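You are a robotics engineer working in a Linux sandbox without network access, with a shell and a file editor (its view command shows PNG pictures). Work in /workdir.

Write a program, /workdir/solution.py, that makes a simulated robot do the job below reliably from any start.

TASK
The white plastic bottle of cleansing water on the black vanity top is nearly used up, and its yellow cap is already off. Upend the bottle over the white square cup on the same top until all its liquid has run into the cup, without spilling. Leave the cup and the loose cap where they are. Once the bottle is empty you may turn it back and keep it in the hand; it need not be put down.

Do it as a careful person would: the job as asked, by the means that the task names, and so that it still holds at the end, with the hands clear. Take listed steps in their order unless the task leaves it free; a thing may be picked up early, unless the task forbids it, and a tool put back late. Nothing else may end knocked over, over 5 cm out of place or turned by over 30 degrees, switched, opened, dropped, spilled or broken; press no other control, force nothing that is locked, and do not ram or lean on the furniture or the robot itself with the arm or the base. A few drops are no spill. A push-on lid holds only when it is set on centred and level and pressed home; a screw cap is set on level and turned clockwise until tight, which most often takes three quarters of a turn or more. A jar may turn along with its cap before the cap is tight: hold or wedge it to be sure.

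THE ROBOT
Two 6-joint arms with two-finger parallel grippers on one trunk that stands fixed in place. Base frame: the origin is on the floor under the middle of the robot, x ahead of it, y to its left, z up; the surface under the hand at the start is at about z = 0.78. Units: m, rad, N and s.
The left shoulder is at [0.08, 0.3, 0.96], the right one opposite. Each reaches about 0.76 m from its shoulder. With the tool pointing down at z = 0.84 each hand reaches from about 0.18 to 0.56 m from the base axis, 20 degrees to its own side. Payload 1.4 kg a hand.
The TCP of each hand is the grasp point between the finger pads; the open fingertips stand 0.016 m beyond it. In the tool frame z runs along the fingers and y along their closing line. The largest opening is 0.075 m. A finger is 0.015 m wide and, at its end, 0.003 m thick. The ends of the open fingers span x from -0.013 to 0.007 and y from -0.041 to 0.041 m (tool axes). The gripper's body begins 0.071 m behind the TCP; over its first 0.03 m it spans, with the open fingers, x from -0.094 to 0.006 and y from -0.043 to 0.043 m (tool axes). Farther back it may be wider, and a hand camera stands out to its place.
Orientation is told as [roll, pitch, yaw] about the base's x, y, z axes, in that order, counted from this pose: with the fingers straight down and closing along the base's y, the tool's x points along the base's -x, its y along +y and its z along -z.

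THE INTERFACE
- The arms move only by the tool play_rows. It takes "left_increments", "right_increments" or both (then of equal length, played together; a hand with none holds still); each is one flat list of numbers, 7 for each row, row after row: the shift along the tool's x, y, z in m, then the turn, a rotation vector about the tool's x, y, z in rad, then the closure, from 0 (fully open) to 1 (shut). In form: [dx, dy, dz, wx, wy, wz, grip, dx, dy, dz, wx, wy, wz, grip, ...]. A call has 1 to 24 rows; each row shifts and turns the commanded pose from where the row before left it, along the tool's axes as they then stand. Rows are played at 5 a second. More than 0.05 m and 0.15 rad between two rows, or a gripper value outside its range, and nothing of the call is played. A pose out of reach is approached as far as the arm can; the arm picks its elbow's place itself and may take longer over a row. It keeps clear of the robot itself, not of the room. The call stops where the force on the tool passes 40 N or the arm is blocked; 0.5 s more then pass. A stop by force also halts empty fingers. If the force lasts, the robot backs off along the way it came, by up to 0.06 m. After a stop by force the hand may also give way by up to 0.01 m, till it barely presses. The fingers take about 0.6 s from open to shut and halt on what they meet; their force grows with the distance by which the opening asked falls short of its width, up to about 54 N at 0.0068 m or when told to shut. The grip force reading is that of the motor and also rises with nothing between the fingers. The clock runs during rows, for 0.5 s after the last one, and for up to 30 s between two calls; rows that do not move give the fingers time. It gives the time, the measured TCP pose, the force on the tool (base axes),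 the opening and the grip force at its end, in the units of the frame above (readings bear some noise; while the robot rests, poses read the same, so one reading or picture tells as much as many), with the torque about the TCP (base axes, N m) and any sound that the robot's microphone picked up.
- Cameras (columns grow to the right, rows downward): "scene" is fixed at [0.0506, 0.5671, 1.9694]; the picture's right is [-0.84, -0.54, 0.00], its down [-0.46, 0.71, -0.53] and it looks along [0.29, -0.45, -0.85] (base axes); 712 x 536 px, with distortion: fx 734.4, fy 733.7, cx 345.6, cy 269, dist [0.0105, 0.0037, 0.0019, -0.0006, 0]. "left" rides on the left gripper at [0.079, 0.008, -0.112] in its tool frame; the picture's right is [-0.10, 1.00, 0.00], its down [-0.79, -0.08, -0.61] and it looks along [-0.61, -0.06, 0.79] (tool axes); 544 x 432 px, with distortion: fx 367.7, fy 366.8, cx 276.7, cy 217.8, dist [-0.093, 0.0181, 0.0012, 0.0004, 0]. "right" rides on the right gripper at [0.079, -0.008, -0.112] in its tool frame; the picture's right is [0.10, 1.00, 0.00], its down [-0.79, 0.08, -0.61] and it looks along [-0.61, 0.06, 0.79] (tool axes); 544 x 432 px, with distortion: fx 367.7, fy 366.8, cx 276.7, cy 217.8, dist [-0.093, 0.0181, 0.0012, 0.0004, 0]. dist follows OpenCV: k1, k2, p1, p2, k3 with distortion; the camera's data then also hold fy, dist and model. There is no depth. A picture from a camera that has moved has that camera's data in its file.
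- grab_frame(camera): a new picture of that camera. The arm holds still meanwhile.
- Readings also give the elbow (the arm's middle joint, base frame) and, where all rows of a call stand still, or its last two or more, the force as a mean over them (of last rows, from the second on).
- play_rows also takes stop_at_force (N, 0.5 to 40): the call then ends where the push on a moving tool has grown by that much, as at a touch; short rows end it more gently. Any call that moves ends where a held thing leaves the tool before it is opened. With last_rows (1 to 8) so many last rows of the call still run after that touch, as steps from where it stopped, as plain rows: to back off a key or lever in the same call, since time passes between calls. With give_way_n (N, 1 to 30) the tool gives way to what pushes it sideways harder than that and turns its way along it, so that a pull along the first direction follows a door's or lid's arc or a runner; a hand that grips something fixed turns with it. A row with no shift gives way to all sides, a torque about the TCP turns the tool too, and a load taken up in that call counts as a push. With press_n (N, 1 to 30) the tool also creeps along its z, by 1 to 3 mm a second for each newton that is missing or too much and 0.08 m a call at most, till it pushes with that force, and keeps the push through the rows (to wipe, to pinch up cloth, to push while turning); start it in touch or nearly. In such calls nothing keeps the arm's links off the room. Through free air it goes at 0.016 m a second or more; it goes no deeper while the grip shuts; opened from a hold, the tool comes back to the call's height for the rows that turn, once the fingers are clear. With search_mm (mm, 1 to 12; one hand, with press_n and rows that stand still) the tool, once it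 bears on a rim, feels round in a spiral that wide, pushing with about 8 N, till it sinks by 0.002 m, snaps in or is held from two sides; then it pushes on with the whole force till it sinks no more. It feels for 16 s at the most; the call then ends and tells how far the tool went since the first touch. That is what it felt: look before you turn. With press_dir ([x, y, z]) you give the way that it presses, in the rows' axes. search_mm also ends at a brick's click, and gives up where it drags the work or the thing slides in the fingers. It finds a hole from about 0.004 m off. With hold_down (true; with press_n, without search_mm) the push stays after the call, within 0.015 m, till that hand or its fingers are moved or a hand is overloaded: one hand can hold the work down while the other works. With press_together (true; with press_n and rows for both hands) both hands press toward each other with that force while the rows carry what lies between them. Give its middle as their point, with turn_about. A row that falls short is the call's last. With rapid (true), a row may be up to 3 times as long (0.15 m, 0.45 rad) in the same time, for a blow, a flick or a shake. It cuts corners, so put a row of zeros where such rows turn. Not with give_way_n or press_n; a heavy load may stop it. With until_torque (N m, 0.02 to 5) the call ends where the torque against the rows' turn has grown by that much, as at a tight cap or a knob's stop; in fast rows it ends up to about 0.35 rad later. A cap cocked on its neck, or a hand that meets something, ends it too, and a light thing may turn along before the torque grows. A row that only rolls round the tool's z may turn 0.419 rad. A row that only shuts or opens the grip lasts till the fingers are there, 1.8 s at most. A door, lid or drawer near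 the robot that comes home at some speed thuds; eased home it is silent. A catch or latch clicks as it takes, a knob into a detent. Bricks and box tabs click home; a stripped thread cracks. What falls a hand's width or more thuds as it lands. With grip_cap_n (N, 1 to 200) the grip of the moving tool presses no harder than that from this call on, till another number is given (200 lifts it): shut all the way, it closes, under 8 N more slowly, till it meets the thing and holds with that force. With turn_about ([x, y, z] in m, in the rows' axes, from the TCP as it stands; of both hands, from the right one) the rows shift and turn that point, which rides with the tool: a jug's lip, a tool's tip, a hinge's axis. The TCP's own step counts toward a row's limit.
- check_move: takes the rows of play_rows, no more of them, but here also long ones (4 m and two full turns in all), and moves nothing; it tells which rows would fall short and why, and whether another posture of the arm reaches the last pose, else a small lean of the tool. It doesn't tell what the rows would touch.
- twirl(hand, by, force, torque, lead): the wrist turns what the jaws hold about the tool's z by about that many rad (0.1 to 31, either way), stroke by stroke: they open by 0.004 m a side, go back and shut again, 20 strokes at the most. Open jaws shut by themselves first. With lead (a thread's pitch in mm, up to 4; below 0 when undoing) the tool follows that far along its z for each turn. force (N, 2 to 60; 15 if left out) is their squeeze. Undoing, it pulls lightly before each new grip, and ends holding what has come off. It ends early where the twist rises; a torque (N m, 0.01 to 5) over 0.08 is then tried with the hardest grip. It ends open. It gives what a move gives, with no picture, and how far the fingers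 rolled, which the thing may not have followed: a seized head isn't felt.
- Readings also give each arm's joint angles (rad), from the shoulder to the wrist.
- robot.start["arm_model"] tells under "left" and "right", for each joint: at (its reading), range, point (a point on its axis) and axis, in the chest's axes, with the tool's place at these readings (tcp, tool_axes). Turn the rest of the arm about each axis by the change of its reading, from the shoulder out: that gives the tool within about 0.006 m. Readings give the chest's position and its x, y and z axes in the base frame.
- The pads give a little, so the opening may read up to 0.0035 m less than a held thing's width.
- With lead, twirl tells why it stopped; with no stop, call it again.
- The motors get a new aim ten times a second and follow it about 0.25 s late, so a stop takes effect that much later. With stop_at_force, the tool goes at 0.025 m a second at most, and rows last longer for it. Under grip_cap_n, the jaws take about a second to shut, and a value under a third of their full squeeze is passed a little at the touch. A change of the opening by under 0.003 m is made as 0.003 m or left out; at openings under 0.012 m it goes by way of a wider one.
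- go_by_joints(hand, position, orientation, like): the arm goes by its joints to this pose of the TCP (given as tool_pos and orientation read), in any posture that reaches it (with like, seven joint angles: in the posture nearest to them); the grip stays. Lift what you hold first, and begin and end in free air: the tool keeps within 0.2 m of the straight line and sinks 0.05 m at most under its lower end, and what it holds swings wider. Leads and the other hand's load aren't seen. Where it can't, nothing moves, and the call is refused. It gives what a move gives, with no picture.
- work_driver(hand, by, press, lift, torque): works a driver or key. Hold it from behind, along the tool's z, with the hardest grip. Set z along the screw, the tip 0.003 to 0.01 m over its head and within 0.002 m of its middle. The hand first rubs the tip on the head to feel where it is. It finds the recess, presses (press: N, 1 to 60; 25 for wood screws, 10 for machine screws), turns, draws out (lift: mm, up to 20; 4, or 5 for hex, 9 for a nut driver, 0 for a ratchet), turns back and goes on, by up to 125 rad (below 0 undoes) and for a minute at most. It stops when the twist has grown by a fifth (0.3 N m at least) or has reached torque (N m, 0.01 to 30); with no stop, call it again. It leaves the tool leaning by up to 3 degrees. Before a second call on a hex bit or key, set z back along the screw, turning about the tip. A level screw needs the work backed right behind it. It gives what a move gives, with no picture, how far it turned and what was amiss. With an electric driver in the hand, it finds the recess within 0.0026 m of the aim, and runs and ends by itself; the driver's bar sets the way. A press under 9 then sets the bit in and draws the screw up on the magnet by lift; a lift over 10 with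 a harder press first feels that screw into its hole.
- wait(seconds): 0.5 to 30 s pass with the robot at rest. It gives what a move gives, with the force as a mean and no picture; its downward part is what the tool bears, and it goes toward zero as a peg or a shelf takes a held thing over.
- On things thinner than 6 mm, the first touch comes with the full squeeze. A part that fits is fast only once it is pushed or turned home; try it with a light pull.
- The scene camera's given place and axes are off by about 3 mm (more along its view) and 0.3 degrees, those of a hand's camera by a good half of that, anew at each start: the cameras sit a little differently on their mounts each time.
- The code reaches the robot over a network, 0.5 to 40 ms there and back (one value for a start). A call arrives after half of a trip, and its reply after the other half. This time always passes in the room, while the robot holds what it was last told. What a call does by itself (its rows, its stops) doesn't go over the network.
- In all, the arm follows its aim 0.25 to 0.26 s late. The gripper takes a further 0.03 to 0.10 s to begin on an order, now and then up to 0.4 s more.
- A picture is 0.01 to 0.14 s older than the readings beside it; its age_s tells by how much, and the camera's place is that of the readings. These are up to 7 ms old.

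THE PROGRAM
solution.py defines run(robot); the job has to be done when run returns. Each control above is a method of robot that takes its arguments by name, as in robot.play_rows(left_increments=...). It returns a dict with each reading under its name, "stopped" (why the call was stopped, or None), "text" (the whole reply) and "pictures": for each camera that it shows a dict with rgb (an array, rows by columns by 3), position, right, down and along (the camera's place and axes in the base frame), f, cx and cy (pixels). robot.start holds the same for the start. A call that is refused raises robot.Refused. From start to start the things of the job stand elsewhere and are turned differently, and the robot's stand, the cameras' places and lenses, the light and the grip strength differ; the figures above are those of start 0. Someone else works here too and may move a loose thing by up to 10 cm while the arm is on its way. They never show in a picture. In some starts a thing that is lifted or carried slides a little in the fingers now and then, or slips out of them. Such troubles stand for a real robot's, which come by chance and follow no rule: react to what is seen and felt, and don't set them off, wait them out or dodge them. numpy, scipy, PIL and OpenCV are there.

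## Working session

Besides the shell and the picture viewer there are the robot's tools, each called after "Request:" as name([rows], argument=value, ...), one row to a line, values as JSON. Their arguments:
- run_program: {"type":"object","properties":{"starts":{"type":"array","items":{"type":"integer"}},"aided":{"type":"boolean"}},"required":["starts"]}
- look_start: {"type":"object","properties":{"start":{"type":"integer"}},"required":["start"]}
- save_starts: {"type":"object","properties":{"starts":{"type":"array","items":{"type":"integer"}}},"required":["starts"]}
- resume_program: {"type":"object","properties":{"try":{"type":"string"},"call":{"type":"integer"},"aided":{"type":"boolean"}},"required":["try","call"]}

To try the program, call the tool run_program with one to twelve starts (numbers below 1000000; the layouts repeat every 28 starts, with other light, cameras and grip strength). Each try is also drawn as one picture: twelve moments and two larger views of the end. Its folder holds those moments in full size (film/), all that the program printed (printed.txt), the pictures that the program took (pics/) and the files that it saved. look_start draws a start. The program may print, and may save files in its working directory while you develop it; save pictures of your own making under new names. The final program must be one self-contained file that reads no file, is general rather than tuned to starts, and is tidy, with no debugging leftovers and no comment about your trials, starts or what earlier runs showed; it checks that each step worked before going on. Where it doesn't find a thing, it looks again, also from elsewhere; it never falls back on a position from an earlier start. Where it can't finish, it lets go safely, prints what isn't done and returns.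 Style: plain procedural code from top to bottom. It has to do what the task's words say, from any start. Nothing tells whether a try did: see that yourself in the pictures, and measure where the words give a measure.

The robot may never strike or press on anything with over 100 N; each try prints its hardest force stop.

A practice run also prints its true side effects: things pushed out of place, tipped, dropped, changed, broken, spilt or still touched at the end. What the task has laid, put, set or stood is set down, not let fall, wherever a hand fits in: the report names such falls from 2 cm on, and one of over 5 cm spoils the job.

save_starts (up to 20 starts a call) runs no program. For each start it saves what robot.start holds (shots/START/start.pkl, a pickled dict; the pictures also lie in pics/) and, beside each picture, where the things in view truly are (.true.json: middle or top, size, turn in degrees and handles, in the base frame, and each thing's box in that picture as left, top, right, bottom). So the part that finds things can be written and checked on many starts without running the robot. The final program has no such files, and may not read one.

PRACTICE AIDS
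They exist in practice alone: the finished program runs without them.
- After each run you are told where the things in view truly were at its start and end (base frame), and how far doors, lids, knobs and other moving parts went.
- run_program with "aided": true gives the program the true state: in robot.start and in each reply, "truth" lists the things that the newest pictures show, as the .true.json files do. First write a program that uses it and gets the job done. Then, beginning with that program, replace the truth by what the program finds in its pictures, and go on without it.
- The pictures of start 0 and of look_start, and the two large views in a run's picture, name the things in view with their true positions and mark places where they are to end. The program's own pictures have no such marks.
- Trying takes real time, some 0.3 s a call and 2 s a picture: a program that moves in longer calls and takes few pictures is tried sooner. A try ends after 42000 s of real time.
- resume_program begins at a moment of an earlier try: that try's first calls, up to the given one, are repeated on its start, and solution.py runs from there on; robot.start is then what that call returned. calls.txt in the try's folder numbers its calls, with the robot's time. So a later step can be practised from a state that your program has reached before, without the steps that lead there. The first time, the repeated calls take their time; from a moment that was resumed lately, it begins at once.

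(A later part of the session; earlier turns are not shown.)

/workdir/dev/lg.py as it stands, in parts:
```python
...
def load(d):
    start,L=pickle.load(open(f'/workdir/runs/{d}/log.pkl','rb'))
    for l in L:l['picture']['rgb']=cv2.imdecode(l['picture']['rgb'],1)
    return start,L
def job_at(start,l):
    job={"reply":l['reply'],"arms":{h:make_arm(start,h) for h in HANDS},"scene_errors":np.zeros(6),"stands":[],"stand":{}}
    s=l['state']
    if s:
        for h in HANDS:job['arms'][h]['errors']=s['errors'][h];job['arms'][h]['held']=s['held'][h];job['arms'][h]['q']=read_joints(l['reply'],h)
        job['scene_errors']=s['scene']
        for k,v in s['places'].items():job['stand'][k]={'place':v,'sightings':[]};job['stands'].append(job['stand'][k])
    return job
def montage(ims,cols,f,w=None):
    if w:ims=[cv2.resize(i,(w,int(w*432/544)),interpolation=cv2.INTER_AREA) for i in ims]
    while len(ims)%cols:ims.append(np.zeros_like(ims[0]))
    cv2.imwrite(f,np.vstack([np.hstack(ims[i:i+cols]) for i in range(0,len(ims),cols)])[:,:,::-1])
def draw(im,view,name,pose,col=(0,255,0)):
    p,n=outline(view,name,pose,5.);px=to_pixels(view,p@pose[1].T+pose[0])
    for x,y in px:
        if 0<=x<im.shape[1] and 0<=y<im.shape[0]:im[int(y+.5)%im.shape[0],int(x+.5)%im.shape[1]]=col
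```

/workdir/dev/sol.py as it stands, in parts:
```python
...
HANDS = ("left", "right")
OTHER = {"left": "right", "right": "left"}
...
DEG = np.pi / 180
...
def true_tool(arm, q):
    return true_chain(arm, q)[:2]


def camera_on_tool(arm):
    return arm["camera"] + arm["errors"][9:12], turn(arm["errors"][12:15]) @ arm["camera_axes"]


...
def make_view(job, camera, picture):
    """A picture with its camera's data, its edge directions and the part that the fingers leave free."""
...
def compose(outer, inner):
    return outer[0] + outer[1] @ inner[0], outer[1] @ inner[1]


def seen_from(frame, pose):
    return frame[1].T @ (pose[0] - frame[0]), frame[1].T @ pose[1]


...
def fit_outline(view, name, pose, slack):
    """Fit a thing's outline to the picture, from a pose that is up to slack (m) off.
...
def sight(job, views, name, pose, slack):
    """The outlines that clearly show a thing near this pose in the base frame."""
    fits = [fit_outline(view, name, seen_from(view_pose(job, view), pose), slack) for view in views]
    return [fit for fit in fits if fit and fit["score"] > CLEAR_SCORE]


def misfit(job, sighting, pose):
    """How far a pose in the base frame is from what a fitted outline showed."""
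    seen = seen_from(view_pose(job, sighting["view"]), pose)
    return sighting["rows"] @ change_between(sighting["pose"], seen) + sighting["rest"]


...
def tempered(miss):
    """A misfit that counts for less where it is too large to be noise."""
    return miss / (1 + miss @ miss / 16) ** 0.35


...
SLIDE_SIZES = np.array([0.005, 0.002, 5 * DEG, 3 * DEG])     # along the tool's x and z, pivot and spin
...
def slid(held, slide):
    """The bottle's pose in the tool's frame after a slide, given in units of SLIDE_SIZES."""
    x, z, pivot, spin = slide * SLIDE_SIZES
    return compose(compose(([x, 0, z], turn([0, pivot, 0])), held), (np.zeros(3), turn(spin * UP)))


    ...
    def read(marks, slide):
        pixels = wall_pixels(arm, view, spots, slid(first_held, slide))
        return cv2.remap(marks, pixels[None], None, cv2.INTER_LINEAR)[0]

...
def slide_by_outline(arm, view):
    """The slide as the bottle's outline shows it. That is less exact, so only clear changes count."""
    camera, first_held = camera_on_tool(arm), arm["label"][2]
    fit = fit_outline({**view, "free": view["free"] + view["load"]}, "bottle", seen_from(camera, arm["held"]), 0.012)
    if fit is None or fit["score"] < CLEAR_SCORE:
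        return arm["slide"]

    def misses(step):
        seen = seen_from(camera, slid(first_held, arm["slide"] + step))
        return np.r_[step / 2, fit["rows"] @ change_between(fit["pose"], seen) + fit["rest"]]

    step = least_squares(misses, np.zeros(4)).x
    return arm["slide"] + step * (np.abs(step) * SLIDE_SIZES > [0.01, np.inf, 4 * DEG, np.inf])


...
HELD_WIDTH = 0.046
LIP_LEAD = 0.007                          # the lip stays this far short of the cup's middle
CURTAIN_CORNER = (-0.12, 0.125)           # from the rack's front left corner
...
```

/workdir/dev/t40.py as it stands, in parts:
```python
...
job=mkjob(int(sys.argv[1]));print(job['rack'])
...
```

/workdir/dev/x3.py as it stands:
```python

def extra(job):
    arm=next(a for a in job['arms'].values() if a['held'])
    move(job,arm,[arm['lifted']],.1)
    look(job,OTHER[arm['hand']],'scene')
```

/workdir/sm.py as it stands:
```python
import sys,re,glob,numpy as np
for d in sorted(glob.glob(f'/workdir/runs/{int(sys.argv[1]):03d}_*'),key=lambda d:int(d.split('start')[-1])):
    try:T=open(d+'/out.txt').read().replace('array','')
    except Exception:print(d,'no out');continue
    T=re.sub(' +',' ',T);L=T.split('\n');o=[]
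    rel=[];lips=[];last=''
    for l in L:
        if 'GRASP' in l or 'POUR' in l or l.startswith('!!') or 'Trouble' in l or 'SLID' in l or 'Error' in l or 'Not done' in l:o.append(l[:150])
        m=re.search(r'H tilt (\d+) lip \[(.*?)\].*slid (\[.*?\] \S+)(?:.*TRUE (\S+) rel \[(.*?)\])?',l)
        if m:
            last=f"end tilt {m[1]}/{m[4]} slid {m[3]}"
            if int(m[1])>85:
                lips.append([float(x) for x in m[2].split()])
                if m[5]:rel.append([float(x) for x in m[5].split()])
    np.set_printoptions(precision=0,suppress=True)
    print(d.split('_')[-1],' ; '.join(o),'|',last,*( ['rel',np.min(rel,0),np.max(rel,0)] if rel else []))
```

Request:
run_program(starts=[7,26,36,39,43,44], aided=true)

```text
start 7: the program ran to its end; ended at 147 s after 106 calls; force stops 0; side effects: none; picture: runs/018_start7/film.png
truly, at the start (base frame, m): micellar water bottle middle [0.505, -0.025, 0.846], turned 9.0 degrees; square cup middle [0.654, 0.077, 0.826], turned 132.0 degrees; wide vanity drawer middle [0.522, -0.307, 0.682], slid to 0.024 (shut 0.0, open 0.281); blush palette lid middle [0.454, -0.225, 0.662], turned to -0.0 degrees (shut 0.0, open 130.0); contour palette lid middle [0.463, -0.375, 0.662], turned to -0.0 degrees (shut 0.0, open 130.0); glass plate middle [0.607, -0.459, 0.782], turned -88.0 degrees; top vanity drawer middle [0.542, 0.032, 0.653], slid to 0.0 (shut 0.0, open 0.281); lid middle [0.69, -0.04, 0.789], turned -90.0 degrees; foundation cap middle [0.792, 0.158, 0.911], turned -90.0 degrees; foundation bottle middle [0.792, 0.158, 0.862], turned -90.0 degrees; wedge perfume bottle middle [0.817, -0.232, 0.822], turned -90.0 degrees; cuticle oil cap middle [0.816, -0.191,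 0.864], turned -90.0 degrees; cuticle oil bottle middle [0.816, -0.191, 0.834], turned -90.0 degrees; mirror power key middle [0.797, -0.456, 0.789], slid to -0.0 (shut 0.0, open 0.002); concealer tube cap middle [0.796, 0.106, 0.913], turned -90.0 degrees; serum cap middle [0.79, -0.089, 0.906], turned -90.0 degrees
truly, at the end (base frame, m): micellar water bottle middle [0.506, -0.027, 0.976], turned 9.0 degrees; square cup middle [0.654, 0.077, 0.826], turned 132.0 degrees; lid middle [0.69, -0.04, 0.789], turned -90.0 degrees; serum cap middle [0.79, -0.089, 0.906], turned -90.0 degrees; eye pencil middle [0.798, 0.056, 1.026], turned -90.0 degrees; night cream cap middle [0.794, -0.039, 0.891], turned -90.0 degrees; blush stick cap middle [0.796, 0.027, 0.897], turned -90.0 degrees; brow pencil middle [0.816, 0.005, 1.021], turned -90.0 degrees; night cream jar middle [0.794, -0.039, 0.852], turned -90.0 degrees; brow pencil cap middle [0.816, -0.025, 1.063], turned -90.0 degrees; serum bottle middle [0.79, -0.089, 0.857], turned -90.0 degrees; trinket box middle [0.825, -0.067, 0.996], turned -90.0 degrees; pencil tub middle [0.825, 0.029, 1.007], turned -90.0 degrees; blush stick middle [0.796, 0.027, 0.856], turned -90.0 degrees; trinket box lid middle [0.825, -0.067, 1.029], turned to -0.0 degrees (shut 0.0, open 95.0); concealer tube cap middle [0.796, 0.106, 0.913], turned -90.0 degrees
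truly, parts that move: wide vanity drawer slides from 0 (shut) to 281 (open) mm: 24 at the start, 24 to 24 on the way, 24 at the end; blush palette lid turns from 0 (shut) to 130 (open) degrees: -0 at the start, -0 to -0 on the way, -0 at the end; contour palette lid turns from 0 (shut) to 130 (open) degrees: -0 at the start, -0 to -0 on the way, -0 at the end; top vanity drawer slides from 0 (shut) to 281 (open) mm: 0 at the start, 0 to 0 on the way, 0 at the end; mirror power key slides from 0 (shut) to 2 (open) mm: -0 at the start, -0 to -0 on the way, -0 at the end; mirror colour key slides from 0 (shut) to 2 (open) mm: -0 at the start, -0 to -0 on the way, -0 at the end; end vanity drawer slides from 0 (shut) to 281 (open) mm: 0 at the start, 0 to 0 on the way, 0 at the end; trinket box lid turns from 0 (shut) to 95 (open) degrees: -0 at the start, -0 to -0 on the way, -0 at the end
Done: the bottle was upended over the cup and has drained.

start 26: the program ran to its end; ended at 148 s after 110 calls; force stops 0; side effects: none; picture: runs/018_start26/film.png
truly, at the start (base frame, m): micellar water bottle middle [0.45, 0.061, 0.846], turned -130.0 degrees; square cup middle [0.635, 0.134, 0.826], turned -6.0 degrees; glass plate middle [0.557, -0.409, 0.782], turned -88.0 degrees; wide vanity drawer middle [0.472, -0.257, 0.682], slid to 0.024 (shut 0.0, open 0.281); contour palette lid middle [0.413, -0.325, 0.662], turned to -0.0 degrees (shut 0.0, open 130.0); contour palette middle [0.413, -0.325, 0.653], turned -99.0 degrees; blush palette lid middle [0.404, -0.175, 0.662], turned to -0.0 degrees (shut 0.0, open 130.0); blush palette middle [0.404, -0.175, 0.653], turned -84.0 degrees; top vanity drawer middle [0.492, 0.082, 0.653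], slid to 0.0 (shut 0.0, open 0.281); foundation cap middle [0.742, 0.208, 0.911], turned -90.0 degrees; foundation bottle middle [0.742, 0.208, 0.862], turned -90.0 degrees; mirror colour key middle [0.747, -0.37, 0.789], slid to -0.0 (shut 0.0, open 0.002); mirror power key middle [0.747, -0.406, 0.789], slid to -0.0 (shut 0.0, open 0.002); concealer tube cap middle [0.746, 0.156, 0.913], turned -90.0 degrees; lid middle [0.64, 0.01, 0.789], turned -90.0 degrees; wedge perfume bottle middle [0.767, -0.182, 0.822], turned -90.0 degrees
truly, at the end (base frame, m): micellar water bottle middle [0.449, 0.066, 0.971], turned -130.0 degrees; square cup middle [0.635, 0.134, 0.826], turned -6.0 degrees; lid middle [0.64, 0.01, 0.789], turned -90.0 degrees; eye pencil middle [0.748, 0.106, 1.026], turned -90.0 degrees; blush stick cap middle [0.746, 0.077, 0.897], turned -90.0 degrees; night cream cap middle [0.744, 0.011, 0.891], turned -90.0 degrees; concealer tube cap middle [0.746, 0.156, 0.913], turned -90.0 degrees; brow pencil middle [0.766, 0.055, 1.021], turned -90.0 degrees; serum cap middle [0.74, -0.039, 0.906], turned -90.0 degrees; eye pencil cap middle [0.748, 0.142, 1.073], turned -90.0 degrees; blush stick middle [0.746, 0.077, 0.856], turned -90.0 degrees; concealer tube middle [0.746, 0.126, 0.866], turned -90.0 degrees; pencil tub middle [0.775, 0.079, 1.007], turned -90.0 degrees; night cream jar middle [0.744, 0.011, 0.852], turned -90.0 degrees; cosmetics rack middle [0.777, 0.092, 1.025], turned -90.0 degrees; brow pencil cap middle [0.766, 0.025, 1.063], turned -90.0 degrees
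truly, parts that move: wide vanity drawer slides from 0 (shut) to 281 (open) mm: 24 at the start, 24 to 24 on the way, 24 at the end; contour palette lid turns from 0 (shut) to 130 (open) degrees: -0 at the start, -0 to -0 on the way, -0 at the end; blush palette lid turns from 0 (shut) to 130 (open) degrees: -0 at the start, -0 to -0 on the way, -0 at the end; top vanity drawer slides from 0 (shut) to 281 (open) mm: 0 at the start, 0 to 0 on the way, 0 at the end; mirror colour key slides from 0 (shut) to 2 (open) mm: -0 at the start, -0 to -0 on the way, -0 at the end; mirror power key slides from 0 (shut) to 2 (open) mm: -0 at the start, -0 to -0 on the way, -0 at the end; end vanity drawer slides from 0 (shut) to 281 (open) mm: 0 at the start, 0 to 0 on the way, 0 at the end; mirror dimmer key slides from 0 (shut) to 2 (open) mm: -0 at the start, -0 to -0 on the way, -0 at the end
Done: the bottle was upended over the cup and has drained.

start 36: the program ran to its end; ended at 153 s after 111 calls; force stops 0; side effects: none; picture: runs/018_start36/film.png
truly, at the start (base frame, m): micellar water bottle middle [0.521, 0.022, 0.846], turned 56.0 degrees; square cup middle [0.607, 0.145, 0.826], turned -158.0 degrees; contour palette lid middle [0.513, -0.325, 0.662], turned to -0.0 degrees (shut 0.0, open 130.0); wide vanity drawer middle [0.572, -0.257, 0.682], slid to 0.024 (shut 0.0, open 0.281); blush palette lid middle [0.504, -0.175, 0.662], turned to -0.0 degrees (shut 0.0, open 130.0); glass plate middle [0.657, -0.409, 0.782], turned -88.0 degrees; top vanity drawer middle [0.592, 0.082, 0.653], slid to 0.0 (shut 0.0, open 0.281); end vanity drawer middle [0.598, -0.624, 0.682], slid to 0.0 (shut 0.0, open 0.281)
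truly, at the end (base frame, m): micellar water bottle middle [0.524, 0.024, 0.976], turned 57.0 degrees; square cup middle [0.607, 0.145, 0.826], turned -158.0 degrees; lid middle [0.74, 0.01, 0.789], turned -90.0 degrees; serum cap middle [0.84, -0.039, 0.906], turned -90.0 degrees; night cream cap middle [0.844, 0.011, 0.891], turned -90.0 degrees; eye pencil middle [0.848, 0.106, 1.026], turned -90.0 degrees; blush stick cap middle [0.846, 0.077, 0.897], turned -90.0 degrees; top vanity drawer middle [0.592, 0.082, 0.653], slid to 0.0 (shut 0.0, open 0.281); night cream jar middle [0.844, 0.011, 0.852], turned -90.0 degrees; serum bottle middle [0.84, -0.039, 0.857], turned -90.0 degrees; brow pencil cap middle [0.866, 0.025, 1.063], turned -90.0 degrees; blush stick middle [0.846, 0.077, 0.856], turned -90.0 degrees; trinket box middle [0.875, -0.017, 0.996], turned -90.0 degrees; concealer tube cap middle [0.846, 0.156, 0.913], turned -90.0 degrees; eye pencil cap middle [0.848, 0.142, 1.073], turned -90.0 degrees; pencil tub middle [0.875, 0.079, 1.007], turned -90.0 degrees
truly, parts that move: contour palette lid turns from 0 (shut) to 130 (open) degrees: -0 at the start, -0 to -0 on the way, -0 at the end; wide vanity drawer slides from 0 (shut) to 281 (open) mm: 24 at the start, 24 to 24 on the way, 24 at the end; blush palette lid turns from 0 (shut) to 130 (open) degrees: -0 at the start, -0 to -0 on the way, -0 at the end; top vanity drawer slides from 0 (shut) to 281 (open) mm: 0 at the start, 0 to 0 on the way, 0 at the end; end vanity drawer slides from 0 (shut) to 281 (open) mm: 0 at the start, 0 to 0 on the way, 0 at the end; palette lid turns from 0 (shut) to 130 (open) degrees: -0 at the start, -0 to -0 on the way, -0 at the end
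Done: the bottle was upended over the cup and has drained.

start 39: the program ran to its end; ended at 147 s after 107 calls; force stops 0; side effects: none; picture: runs/018_start39/film.png
truly, at the start (base frame, m): micellar water bottle middle [0.454, -0.076, 0.846], turned -96.0 degrees; square cup middle [0.611, -0.042, 0.826], turned -27.0 degrees; blush palette lid middle [0.454, -0.275, 0.662], turned to -0.0 degrees (shut 0.0, open 130.0); wide vanity drawer middle [0.522, -0.357, 0.682], slid to 0.024 (shut 0.0, open 0.281); contour palette lid middle [0.463, -0.425, 0.662], turned to -0.0 degrees (shut 0.0, open 130.0); glass plate middle [0.607, -0.509, 0.782], turned -88.0 degrees; lid middle [0.69, -0.09, 0.789], turned -90.0 degrees; water jug middle [0.51, 0.66, 0.83], turned -70.0 degrees; top vanity drawer middle [0.542, -0.018, 0.653], slid to 0.0 (shut 0.0, open 0.281); cuticle oil cap middle [0.816, -0.241, 0.864], turned -90.0 degrees; wedge perfume bottle middle [0.817, -0.282, 0.822], turned -90.0 degrees; serum cap middle [0.79, -0.139, 0.906], turned -90.0 degrees; serum bottle middle [0.79, -0.139, 0.857], turned -90.0 degrees; cuticle oil bottle middle [0.816, -0.241, 0.834], turned -90.0 degrees; lash case lid middle [0.817, -0.199, 0.818], turned to -0.0 degrees (shut 0.0, open 100.0); foundation cap middle [0.792, 0.108, 0.911], turned -90.0 degrees
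truly, at the end (base frame, m): micellar water bottle middle [0.453, -0.072, 0.976], turned -108.0 degrees; square cup middle [0.611, -0.042, 0.826], turned -27.0 degrees; lid middle [0.69, -0.09, 0.789], turned -90.0 degrees; top vanity drawer middle [0.542, -0.018, 0.653], slid to 0.0 (shut 0.0, open 0.281); serum cap middle [0.79, -0.139, 0.906], turned -90.0 degrees; eye pencil middle [0.798, 0.006, 1.026], turned -90.0 degrees; night cream cap middle [0.794, -0.089, 0.891], turned -90.0 degrees; blush stick cap middle [0.796, -0.023, 0.897], turned -90.0 degrees; brow pencil middle [0.816, -0.045, 1.021], turned -90.0 degrees; night cream jar middle [0.794, -0.089, 0.852], turned -90.0 degrees; serum bottle middle [0.79, -0.139, 0.857], turned -90.0 degrees; brow pencil cap middle [0.816, -0.075, 1.063], turned -90.0 degrees; blush stick middle [0.796, -0.023, 0.856], turned -90.0 degrees; concealer tube cap middle [0.796, 0.056, 0.913], turned -90.0 degrees; eye pencil cap middle [0.798, 0.042, 1.073], turned -90.0 degrees; trinket box middle [0.825, -0.117, 0.996], turned -90.0 degrees
truly, parts that move: blush palette lid turns from 0 (shut) to 130 (open) degrees: -0 at the start, -0 to -0 on the way, -0 at the end; wide vanity drawer slides from 0 (shut) to 281 (open) mm: 24 at the start, 24 to 24 on the way, 24 at the end; contour palette lid turns from 0 (shut) to 130 (open) degrees: -0 at the start, -0 to -0 on the way, -0 at the end; top vanity drawer slides from 0 (shut) to 281 (open) mm: 0 at the start, 0 to 0 on the way, 0 at the end; lash case lid turns from 0 (shut) to 100 (open) degrees: -0 at the start, -0 to -0 on the way, -0 at the end; trinket box lid turns from 0 (shut) to 95 (open) degrees: -0 at the start, -0 to -0 on the way, -0 at the end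; second vanity drawer slides from 0 (shut) to 281 (open) mm: 0 at the start, 0 to 0 on the way, 0 at the end; palette lid turns from 0 (shut) to 130 (open) degrees: -0 at the start, -0 to -0 on the way, -0 at the end
Done: the bottle was upended over the cup and has drained.

start 43: the program ran to its end; ended at 150 s after 110 calls; force stops 0; side effects: none; picture: runs/018_start43/film.png
truly, at the start (base frame, m): micellar water bottle middle [0.491, -0.013, 0.846], turned -12.0 degrees; square cup middle [0.633, 0.13, 0.826], turned 26.0 degrees; wide vanity drawer middle [0.522, -0.307, 0.682], slid to 0.024 (shut 0.0, open 0.281); blush palette lid middle [0.454, -0.225, 0.662], turned to -0.0 degrees (shut 0.0, open 130.0); contour palette lid middle [0.463, -0.375, 0.662], turned to -0.0 degrees (shut 0.0, open 130.0); glass plate middle [0.607, -0.459, 0.782], turned -88.0 degrees; top vanity drawer middle [0.542, 0.032, 0.653], slid to 0.0 (shut 0.0, open 0.281); lid middle [0.69, -0.04, 0.789], turned -90.0 degrees; foundation cap middle [0.792, 0.158, 0.911], turned -90.0 degrees; foundation bottle middle [0.792, 0.158, 0.862], turned -90.0 degrees; wedge perfume bottle middle [0.817, -0.232, 0.822], turned -90.0 degrees; cuticle oil cap middle [0.816, -0.191, 0.864], turned -90.0 degrees; cuticle oil bottle middle [0.816, -0.191, 0.834], turned -90.0 degrees; water jug middle [0.51, 0.71, 0.83], turned -70.0 degrees; concealer tube cap middle [0.796, 0.106, 0.913], turned -90.0 degrees; serum cap middle [0.79, -0.089, 0.906], turned -90.0 degrees
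truly, at the end (base frame, m): micellar water bottle middle [0.491, -0.015, 0.977], turned -12.0 degrees; square cup middle [0.633, 0.13, 0.826], turned 26.0 degrees; lid middle [0.69, -0.04, 0.789], turned -90.0 degrees; eye pencil middle [0.798, 0.056, 1.026], turned -90.0 degrees; night cream cap middle [0.794, -0.039, 0.891], turned -90.0 degrees; serum cap middle [0.79, -0.089, 0.906], turned -90.0 degrees; blush stick cap middle [0.796, 0.027, 0.897], turned -90.0 degrees; brow pencil middle [0.816, 0.005, 1.021], turned -90.0 degrees; night cream jar middle [0.794, -0.039, 0.852], turned -90.0 degrees; top vanity drawer middle [0.542, 0.032, 0.653], slid to 0.0 (shut 0.0, open 0.281); concealer tube cap middle [0.796, 0.106, 0.913], turned -90.0 degrees; brow pencil cap middle [0.816, -0.025, 1.063], turned -90.0 degrees; blush stick middle [0.796, 0.027, 0.856], turned -90.0 degrees; eye pencil cap middle [0.798, 0.092, 1.073], turned -90.0 degrees; pencil tub middle [0.825, 0.029, 1.007], turned -90.0 degrees; serum bottle middle [0.79, -0.089, 0.857], turned -90.0 degrees
truly, parts that move: wide vanity drawer slides from 0 (shut) to 281 (open) mm: 24 at the start, 24 to 24 on the way, 24 at the end; blush palette lid turns from 0 (shut) to 130 (open) degrees: -0 at the start, -0 to -0 on the way, -0 at the end; contour palette lid turns from 0 (shut) to 130 (open) degrees: -0 at the start, -0 to -0 on the way, -0 at the end; top vanity drawer slides from 0 (shut) to 281 (open) mm: 0 at the start, 0 to 0 on the way, 0 at the end; mirror colour key slides from 0 (shut) to 2 (open) mm: -0 at the start, -0 to -0 on the way, -0 at the end; mirror power key slides from 0 (shut) to 2 (open) mm: -0 at the start, -0 to -0 on the way, -0 at the end; end vanity drawer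 slides from 0 (shut) to 281 (open) mm: 0 at the start, 0 to 0 on the way, 0 at the end; trinket box lid turns from 0 (shut) to 95 (open) degrees: -0 at the start, -0 to -0 on the way, -0 at the end
Done: the bottle was upended over the cup and has drained.

start 44: the program ran to its end; ended at 155 s after 110 calls; force stops 0; side effects: none; picture: runs/018_start44/film.png
truly, at the start (base frame, m): micellar water bottle middle [0.618, 0.081, 0.846], turned -77.0 degrees; square cup middle [0.531, 0.03, 0.826], turned -166.0 degrees; glass plate middle [0.557, -0.409, 0.782], turned -88.0 degrees; wide vanity drawer middle [0.472, -0.257, 0.682], slid to 0.024 (shut 0.0, open 0.281); contour palette lid middle [0.413, -0.325, 0.662], turned to -0.0 degrees (shut 0.0, open 130.0); contour palette middle [0.413, -0.325, 0.653], turned -99.0 degrees; blush palette lid middle [0.404, -0.175, 0.662], turned to -0.0 degrees (shut 0.0, open 130.0); blush palette middle [0.404, -0.175, 0.653], turned -84.0 degrees; top vanity drawer middle [0.492, 0.082, 0.653], slid to 0.0 (shut 0.0, open 0.281); foundation cap middle [0.742, 0.208, 0.911], turned -90.0 degrees; foundation bottle middle [0.742, 0.208, 0.862], turned -90.0 degrees; mirror colour key middle [0.747, -0.37, 0.789], slid to -0.0 (shut 0.0, open 0.002); mirror power key middle [0.747, -0.406, 0.789], slid to -0.0 (shut 0.0, open 0.002); concealer tube cap middle [0.746, 0.156, 0.913], turned -90.0 degrees; mirror dimmer key middle [0.747, -0.442, 0.789], slid to -0.0 (shut 0.0, open 0.002); lid middle [0.64, 0.01, 0.789], turned -90.0 degrees
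truly, at the end (base frame, m): micellar water bottle middle [0.614, 0.077, 0.974], turned -81.0 degrees; square cup middle [0.531, 0.03, 0.826], turned -166.0 degrees; eye pencil middle [0.748, 0.106, 1.026], turned -90.0 degrees; blush stick cap middle [0.746, 0.077, 0.897], turned -90.0 degrees; pencil tub middle [0.775, 0.079, 1.007], turned -90.0 degrees; cosmetics rack middle [0.777, 0.092, 1.025], turned -90.0 degrees; concealer tube cap middle [0.746, 0.156, 0.913], turned -90.0 degrees; night cream cap middle [0.744, 0.011, 0.891], turned -90.0 degrees; eye pencil cap middle [0.748, 0.142, 1.073], turned -90.0 degrees; brow pencil cap middle [0.766, 0.025, 1.063], turned -90.0 degrees; concealer tube middle [0.746, 0.126, 0.866], turned -90.0 degrees; blush stick middle [0.746, 0.077, 0.856], turned -90.0 degrees; trinket box middle [0.775, -0.017, 0.996], turned -90.0 degrees; serum cap middle [0.74, -0.039, 0.906], turned -90.0 degrees; foundation cap middle [0.742, 0.208, 0.911], turned -90.0 degrees; trinket box lid middle [0.775, -0.017, 1.029], turned to -0.0 degrees (shut 0.0, open 95.0)
truly, parts that move: wide vanity drawer slides from 0 (shut) to 281 (open) mm: 24 at the start, 24 to 24 on the way, 24 at the end; contour palette lid turns from 0 (shut) to 130 (open) degrees: -0 at the start, -0 to -0 on the way, -0 at the end; blush palette lid turns from 0 (shut) to 130 (open) degrees: -0 at the start, -0 to -0 on the way, -0 at the end; top vanity drawer slides from 0 (shut) to 281 (open) mm: 0 at the start, 0 to 0 on the way, 0 at the end; mirror colour key slides from 0 (shut) to 2 (open) mm: -0 at the start, -0 to -0 on the way, -0 at the end; mirror power key slides from 0 (shut) to 2 (open) mm: -0 at the start, -0 to -0 on the way, -0 at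 the end; mirror dimmer key slides from 0 (shut) to 2 (open) mm: -0 at the start, -0 to -0 on the way, -0 at the end; end vanity drawer slides from 0 (shut) to 281 (open) mm: 0 at the start, 0 to 0 on the way, 0 at the end
Done: the bottle was upended over the cup and has drained.
```

```bash
cd /workdir && python sm.py 18 | cut -c1-500; for s in 7 26 36 39 43 44; do echo -n "$s: "; grep "H tilt" runs/018_start$s/out.txt | sed -E 's/.*H tilt ([0-9]+) lip \[ *(\S+) +(\S+) +([^]]+)\].*/\1:\2,\3,\4/' | awk -F: '$1>86&&$1<116' | tr '\n' ' '; echo; done; cd dev; python t42.py 018
```

```text
start7 [21 t26] GRASP left 0 20 8.7 ; [50 t70] POUR [ 46. -22.9 53.3 0. ] [ 35. -78.5 114. 0.8] 16 | end tilt 138/139 slid [-0.2 -0. ] -0.5 rel [-1.  1.  0.] [1. 5. 2.]
start26 [21 t25] GRASP left -30 20 10.3 ; [51 t70] POUR [ 52. -22.9 43.2 0. ] [ 44. -78.5 114. 0.2] 17 | end tilt 144/144 slid [-0. -0.] -0.1 rel [-2. -1.  2.] [1. 2. 4.]
start36 [21 t25] GRASP left 0 20 7.3 ; [49 t68] POUR [ 62. 22.9 -33. 0. ] [ 62. 78.5 -114. 0. ] 18 ; [88 t115] H tilt 124 lip [ 6.1 9.4 26.2] miss 1.2 slid [10.8 0. ] 0.0 fit 0.17 w 46.3 SLID TRUE 124 rel [3.1 4.4 9.6] | end tilt 151/151 slid [10.8 0. ] 0.0 rel [-1. -1. -0.] [ 3.  4. 12.]
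start39 [21 t26] GRASP right -35 20 8.8 ; [51 t72] POUR [ 52. -22.9 53.3 0. ] [ 44. -78.5 114. 0.2] 16 | end tilt 143/143 slid [ 0.6 -3.9] -0.3 rel [-3. -1.  0.] [-1.  0.  2.]
start43 [21 t26] GRASP left 0 20 8.1 ; [51 t71] POUR [ 54. 22.9 -43.2 0. ] [ 54. 78.5 -114. 0. ] 17 | end tilt 147/147 slid [-0. 0.1] 0.1 rel [ 0. -2.  1.] [3. 2. 4.]
start44 [21 t25] GRASP left -50 20 8.7 ; [48 t67] POUR [ 62. -22.9 33. 0. ] [ 62. -78.5 114. 0. ] 18 | end tilt 150/149 slid [-0. 0.1] 0.1 rel [-2. -2.  1.] [0. 2. 3.]
7: 91:-3.4,-6.4,20.5 97:-0.6,-7.2,15.1 102:-0.4,-6.6,13.3 106:-0.9,-7.3,13.  112:-4.5,-5.9,16.1 
26: 89:-3.1,-6.6,25.7 95:-2.7,-6.9,17.2 100:0.6,-7.3,16.2 105:1.6,-7.6,15.6 110:-0.4,-7.4,17.2 115:0.9,-6.4,25.9 
36: 87:-0.5,6.7,21.  92:1.7,6.8,18.5 97:2.5,6.2,14.2 101:4.2,5.9,14.2 103:4.9,5.1,11.4 108:4.8,4.8,9.  113:5.4,4.9,9.3 
39: 92:-3.2,6.4,25.8 97:-1.1,6.9,21.9 101:-1.4,7.8,15.5 106:0.4,6.5,19.2 111:-2.4,5.8,20.6 
43: 88:2.6,6.8,24.2 93:1.5,6.4,19.4 98:3.6,6.1,14.2 103:4.5,5.5,11.3 107:3.6,5.2,12.5 113:3.5,5.,13.3 
44: 91:-3.4,-7.7,21.5 95:-3.2,-5.7,14.8 99:-2.3,-7.4,12.7 102:0.3,-6.7,13.6 107:0.7,-7.2,11.7 112:-0.3,-6.5,9.4 
```

View /workdir/pics/v.png

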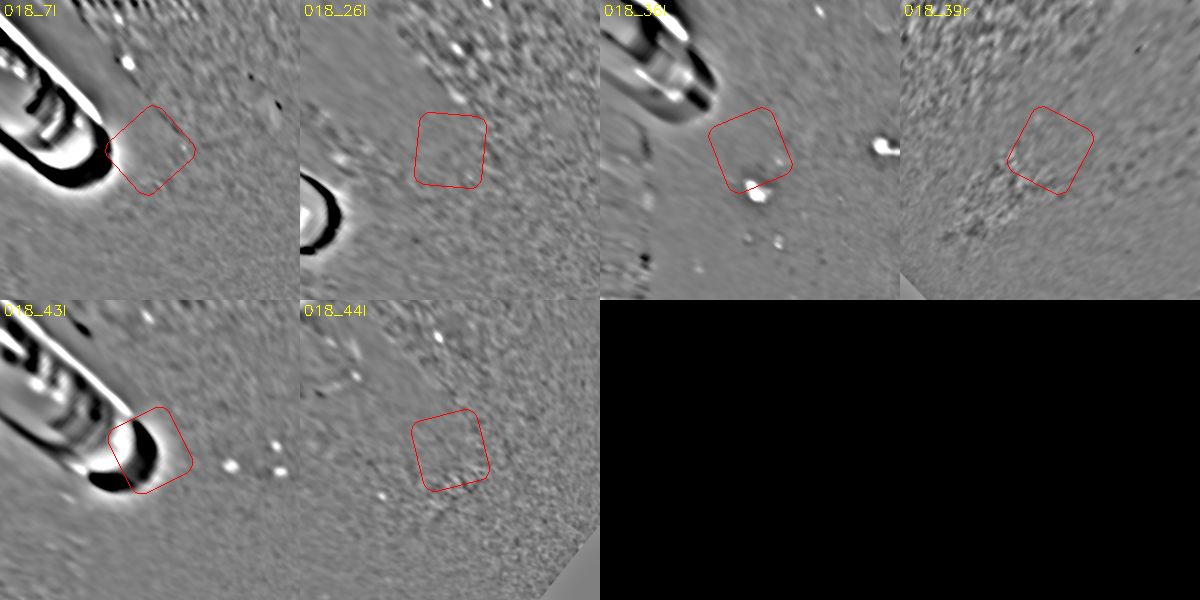

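```bash
cd /workdir && grep "H tilt" runs/018_start36/out.txt | cut -c1-150 | sed -n '1p;10,17p'; cd dev; cat > t43.py <<'E'
from lg import *
d=sys.argv[1];start,L=load(d);own=next(h for h in HANDS if L[-1]['state']['held'][h] is not None)
O=[l for l in L if l['camera']==own and l['state'] and l['state']['held'][own] is not None];ims=[];h0=O[0]['state']['held'][own]
for i in eval(sys.argv[2]):
    l=O[i];job=job_at(start,l);arm=job['arms'][own];arm['held']=h0;v=make_view(job,own,l['picture']);im=l['picture']['rgb'].copy()
    pose=seen_from(camera_on_tool(arm),h0);draw(im,v,'bottle',pose)
    f=fit_outline({**v,'free':v['free']+v['load']},'bottle',pose,.012)
    if f:draw(im,v,'bottle',f['pose'],(255,0,0))
    im=np.ascontiguousarray(im[20:420,130:430]);cv2.putText(im,f"{l['n']} {f and round(f['score'],2)}",(3,15),0,.6,(255,255,0),2);ims.append(im)
montage(ims,4,'/workdir/pics/v.png')
E
python t43.py 018_start36 "[0,2,8,12,13,14,15,16]"
```

```text
[42 t59] H tilt 1 lip [ -81.2 -131.2  152.1] miss 10.0 slid [0. 0.] 0.0 fit 0.37 w 46.3  TRUE 1 rel [ 0.9 -1.1  1.3]
[73 t99] H tilt 101 lip [ 4.2  5.9 14.2] miss 1.5 slid [0. 0.] 0.0 fit 0.19 w 46.3  TRUE 100 rel [-0.3 -0.2  1.1]
[76 t103] H tilt 103 lip [ 4.9  5.1 11.4] miss 0.6 slid [0. 0.] 0.0 fit 0.21 w 46.3  TRUE 103 rel [-0.1 -0.5  0.1]
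[79 t106] H tilt 108 lip [4.8 4.8 9. ] miss 1.3 slid [0. 0.] 0.0 fit 0.23 w 46.3  TRUE 108 rel [-0.2 -0.   1.1]
[82 t109] H tilt 113 lip [5.4 4.9 9.3] miss 1.6 slid [0. 0.] 0.0 fit 0.17 w 46.3  TRUE 113 rel [-0.1 -0.6  1.2]
[85 t112] H tilt 119 lip [ 3.6  3.8 12.4] miss 1.2 slid [0. 0.] 0.0 fit 0.14 w 46.3  TRUE 119 rel [-0.9 -1.   0. ]
[88 t115] H tilt 124 lip [ 6.1  9.4 26.2] miss 1.2 slid [10.8  0. ] 0.0 fit 0.17 w 46.3 SLID TRUE 124 rel [3.1 4.4 9.6]
[91 t118] H tilt 129 lip [ 2.7  4.7 31.4] miss 1.3 slid [10.8  0. ] 0.0 fit 0.09 w 46.3  TRUE 129 rel [ 2.9  3.8 10.4]
[94 t121] H tilt 135 lip [ 2.8  4.2 39.6] miss 1.6 slid [10.8  0. ] 0.0 fit 0.12 w 46.3  TRUE 134 rel [ 1.3  3.2 10.1]
```

View /workdir/pics/v.png

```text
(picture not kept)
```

```bash
cd /workdir/dev; cat > t44.py <<'E'
from lg import *
np.set_printoptions(precision=0,suppress=True,linewidth=220)
for d in sys.argv[2:]:
    start,L=load(d);own=next(h for h in HANDS if L[-1]['state']['held'][h] is not None)
    I=[i for i,l in enumerate(L) if l['camera']==own and l['state'] and l['state']['held'][own] is not None];h0=L[I[0]]['state']['held'][own];R=[]
    for i in I[1:]:
        if i+1>=len(L) or L[i+1]['camera']!=OTHER[own]:continue
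        l=L[i];job=job_at(start,l);arm=job['arms'][own];arm['held']=h0
        v=make_view(job,own,l['picture']);v={**v,'free':v['free']+v['load']};w=make_view(job,OTHER[own],L[i+1]['picture'])
        tool=true_tool(arm,v['q']);S=sight(job,{'w':[w],'b':[v,w]}[sys.argv[1]],'bottle',compose(tool,h0),.012)
        def misses(step):
            return np.concatenate([step/2]+[tempered(misfit(job,s,compose(tool,slid(h0,step)))) for s in S])
        st=least_squares(misses,np.zeros(4)).x*SLIDE_SIZES*[1e3,1e3,1/DEG,1/DEG]
        R.append(np.r_[st[:3],S[-1]['score']*100 if S and S[-1]['view'] is w else 0])
    print(d);print(np.array(R).T)
E
python t44.py w 018_start36 018_start7 018_start39 018_start43 018_start26 017_start44
```

```text
018_start36
[[-1.  0.  2.  0.  0.  0.  0.  0.  0.  0.  0.  0.  0.  0.  0.  0.  0.  0.  0.  0.  0.]
 [-0.  0. -0.  0.  0.  0.  0.  0.  0.  0.  0.  0.  0.  0.  0.  0.  0.  0.  0.  0.  0.]
 [-1.  0. -4.  0.  0.  0.  0.  0.  0.  0.  0.  0.  0.  0.  0.  0.  0.  0.  0.  0.  0.]
 [55.  0. 48.  0.  0.  0.  0.  0.  0.  0.  0.  0.  0.  0.  0.  0.  0.  0.  0.  0.  0.]]
018_start7
[[-2.  0. -2. -2. -2. -5. -4. -2. -1. -1. -2. -1. -0.  1.  0.  0.  0.  0.  0.]
 [-1.  0.  1.  2.  2.  3.  4.  3.  3.  2.  3.  2.  2.  3.  0.  0.  0.  0.  0.]
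 [-0.  0.  1.  0.  0. -1.  0. -1. -1. -1. -1. -1. -0. -0.  0.  0.  0.  0.  0.]
 [65.  0. 69. 74. 80. 85. 86. 73. 72. 67. 63. 60. 65. 65.  0.  0.  0.  0.  0.]]
018_start39
[[ 0.  0.  3.  3.  0. -4. -3. -2. -1.  1.  0. -2. -3.  1.  0.  0.  0.  0.  0.]
 [ 0.  0.  1.  0.  1.  2.  4.  2.  2.  1.  1.  2.  2.  1.  0.  0.  0.  0.  0.]
 [ 0.  0. -1. -1. -2. -2.  2. -2. -2. -2. -2. -0.  0. -1.  0.  0.  0.  0.  0.]
 [ 0.  0. 67. 65. 72. 75. 87. 77. 79. 74. 71. 72. 80. 66.  0.  0.  0.  0.  0.]]
018_start43
[[-0.  0.  0.  0.  0.  0.  0.  0.  0.  0.  0.  0.  0.  0.  0.  0.  0.  0.  0.  0.  0.]
 [ 0.  0.  0.  0.  0.  0.  0.  0.  0.  0.  0.  0.  0.  0.  0.  0.  0.  0.  0.  0.  0.]
 [ 0.  0.  0.  0.  0.  0.  0.  0.  0.  0.  0.  0.  0.  0.  0.  0.  0.  0.  0.  0.  0.]
 [68.  0.  0.  0.  0.  0.  0.  0.  0.  0.  0.  0.  0.  0.  0.  0.  0.  0.  0.  0.  0.]]
018_start26
[[ 2.  0. -0. -2.  1. -3. -4. -5. -3. -3. -3. -3. -2. -3. -3.  0.  0.  0.  0.  0.]
 [-0.  0.  0.  1.  1.  2.  2.  4.  2.  2.  1.  1.  1.  1.  1.  0.  0.  0.  0.  0.]
 [-0.  0.  1. -0. -0. -1. -1.  2. -1. -0. -1. -1.  0. -0. -0.  0.  0.  0.  0.  0.]
 [75.  0. 63. 64. 75. 75. 78. 80. 68. 66. 63. 66. 65. 60. 65.  0.  0.  0.  0.  0.]]
017_start44
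[[ 0.  2.  1. -1.  1. -1. -2. -6. -4. -2. -2. -2. -1. -2. -2. -2.  0.  0.  0.  0.  0.]
 [ 0. -1. -1. -2. -2. -1.  1.  0.  0.  3.  2.  2.  1.  2.  3.  3.  0.  0.  0.  0.  0.]
 [ 0. -1. -1. -1. -1. -2. -1. -2. -2.  1.  0. -0. -0. -0. -0. -0.  0.  0.  0.  0.  0.]
 [ 0. 65. 83. 79. 80. 74. 59. 81. 69. 75. 61. 64. 63. 64. 70. 76.  0.  0.  0.  0.  0.]]
```

```bash
cd /workdir && python - <<'E'
p='src/p5_find.py';s=open(p).read()
s=s.replace('''    return arm["slide"] + step * (np.abs(step) * SLIDE_SIZES > [0.01, np.inf, 4 * DEG, np.inf])
''','''    x, _, pivot, _ = step * SLIDE_SIZES
    return arm["slide"] + step * [x < -0.006, 0, abs(pivot) > 4 * DEG, 0]
''').replace('''    """The slide as the bottle's outline shows it. That is less exact, so only clear changes count."""
''','''    """The slide as the bottle's outline shows it.

    That is less exact, and shade makes the neck look short: only a clear pivot or a longer neck counts.
    """
''')
open(p,'w').write(s)
E
sed -i 's/^LIP_LEAD = 0.007 /LIP_LEAD = 0.014 /' src/p6_plan.py; ./mk.sh; cat dev/sol.py dev/dbg.py dev/x3.py > solution.py; (OMP_NUM_THREADS=1 python dev/t13.py 0 14 > /tmp/a.txt & OMP_NUM_THREADS=1 python dev/t13.py 14 28 > /tmp/b.txt; wait); cat /tmp/a.txt /tmp/b.txt | cut -c1-170; cd dev; python t21.py n 018_start36 | cut -c1-200
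```

```text
0 [ 0.53 -0.07] [0.47 0.08]  | l G3 30:3.4 P 62:4.3t150 54:4.4t148 (8) CTrue | r G7 0:3.0 P 62:4.3t150 54:4.4t148 (8) CTrue 1.1
1 [ 0.45 -0.16] [0.46 0.05]  | l G3 0:2.9 P 62:4.3t150 54:4.4t148 (8) CTrue | r G7 45:4.1 P 62:4.3t150 54:4.4t148 (8) CTrue 1.1
2 [ 0.62 -0.07] [0.54 0.05]  | l G1 30:4.9 P 62:4.3t150 54:4.4t148 (8) CTrue | r G5 0:2.9 P 54:4.6t148 62:4.8t150 (8) CTrue 1.0
3 [ 0.5  -0.09] [0.63 0.08]  | l G7 0:2.9 P 52:5.2t144 54:5.7t143 (6) CTrue | r G7 30:3.4 P  (0) 1.1
4 [ 0.67 -0.03] [0.51 0.03]  | l G1 -30:7.3 P 62:4.3t150 54:4.4t148 (8) CTrue | r G3 15:3.0 P 62:4.3t150 54:4.4t148 (8) CTrue 1.0
5 [ 0.68 -0.02] [ 0.5  -0.01]  | l G1 -15:5.8 P 62:4.3t150 54:4.4t148 (8) CTrue | r G2 30:3.9 P 62:4.3t150 54:4.4t148 (8) CTrue 1.0
6 [ 0.65 -0.1 ] [ 0.43 -0.03]  | l G1 -15:4.3 P 62:4.3t150 54:4.4t148 (8) CTrue | r G5 0:2.9 P 62:4.3t150 54:4.4t148 (8) CTrue 1.0
7 [ 0.51 -0.03] [0.65 0.08]  | l G7 0:2.9 P 46:6.0t139 52:6.5t137 (2) CTrue | r G7 0:3.0 P  (0) 1.1
8 [0.52 0.02] [0.61 0.14]  | l G7 0:2.9 P 62:4.3t150 54:4.4t148 (8) CTrue | r G7 0:2.9 P  (0) 1.2
9 [ 0.55 -0.08] [0.63 0.13]  | l G7 0:2.9 P -54:5.1t148 -62:5.3t150 (8) CTrue | r G7 0:2.9 P  (0) 1.2
10 [ 0.62 -0.06] [0.62 0.06]  | l G2 30:3.4 P 52:5.2t144 54:5.7t143 (6) CTrue | r G7 0:2.9 P  (0) 1.0
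11 [ 0.45 -0.08] [ 0.61 -0.04]  | l G7 0:2.9 P 46:6.5t137 -46:7.0t137 (2) CTrue | r G7 30:3.7 P 52:5.1t144 54:5.2t148 (6) CTrue 1.0
12 [ 0.51 -0.04] [ 0.61 -0.05]  | l G7 0:2.9 P 46:6.6t137 -46:7.1t137 (2) CTrue | r G7 15:3.0 P 54:4.9t148 52:5.0t144 (8) CTrue 1.0
13 [ 0.5  -0.01] [0.57 0.19]  | l G7 0:2.9 P 62:4.3t150 54:4.4t148 (8) CTrue | r G7 0:2.9 P  (0) 1.1
14 [0.51 0.03] [0.58 0.16]  | l G6 0:2.9 P 62:4.3t150 54:4.4t148 (8) CTrue | r G7 0:2.9 P  (0) 1.2
15 [ 0.49 -0.01] [0.63 0.13]  | l G7 0:2.9 P -54:5.3t148 -52:5.5t144 (8) CTrue | r G7 15:3.0 P  (0) 1.2
16 [0.62 0.08] [0.53 0.03]  | l G2 -45:4.7 P 62:4.3t150 54:4.4t148 (8) CTrue | r G0  P 62:4.3t150 54:4.4t148 (8) 1.0
17 [ 0.63 -0.06] [0.43 0.1 ]  | l G3 15:3.0 P 62:4.3t150 54:4.4t148 (8) CTrue | r G7 0:2.9 P 62:4.3t150 54:4.4t148 (8) CTrue 1.1
18 [ 0.67 -0.04] [0.56 0.1 ]  | l G0  P 62:4.3t150 54:4.4t148 (8) | r G5 0:2.9 P 46:6.4t137 -46:6.9t137 (2) CTrue 1.0
19 [ 0.53 -0.1 ] [0.55 0.1 ]  | l G6 0:2.9 P 62:4.3t150 54:4.4t148 (8) CTrue | r G7 15:3.1 P 46:6.2t139 -46:6.7t139 (4) CTrue 1.1
20 [ 0.39 -0.07] [0.59 0.12]  | l G7 15:3.4 P -54:6.5t148 -62:6.7t150 (8) CTrue | r G6 -45:4.1 P  (0) 1.2
21 [ 0.54 -0.11] [0.6  0.05]  | l G5 0:2.9 P 54:4.7t148 52:5.0t144 (8) CTrue | r G7 0:3.0 P 46:6.4t139 -46:6.9t139 (2) CTrue 1.0
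22 [ 0.42 -0.1 ] [0.41 0.14]  | l G5 0:2.9 P 62:4.3t150 54:4.4t148 (8) CTrue | r G7 -45:4.1 P 62:4.3t150 54:4.4t148 (8) CTrue 1.1
23 [ 0.62 -0.  ] [ 0.48 -0.07]  | l G4 0:2.9 P 62:4.3t150 54:4.4t148 (8) CTrue | r G2 45:6.4 P 62:4.3t150 54:4.4t148 (8) CTrue 1.1
24 [ 0.61 -0.12] [0.59 0.04]  | l G3 15:3.1 P 52:5.0t144 54:5.6t148 (7) CTrue | r G7 0:2.9 P 46:5.9t139 52:6.7t141 (2) CTrue 0.9
25 [ 0.48 -0.07] [0.44 0.05]  | l G1 45:4.1 P 62:4.3t150 54:4.4t148 (8) CTrue | r G6 30:3.4 P 62:4.3t150 54:4.4t148 (8) CTrue 1.1
26 [0.45 0.06] [0.64 0.13]  | l G7 -30:3.6 P 46:5.7t139 52:6.6t144 (3) CTrue | r G7 0:2.9 P  (0) 1.0
27 [ 0.59 -0.01] [0.48 0.04]  | l G0  P 62:4.3t150 54:4.4t148 (8) | r G3 30:3.4 P 62:4.3t150 54:4.4t148 (8) CTrue 1.1
018_start36 4007 min [0.  0.  0.  0.  1.5] max [0.  0.  0.  0.  3.7] last [0.  0.  0.  0.  2.4] 0.27
```

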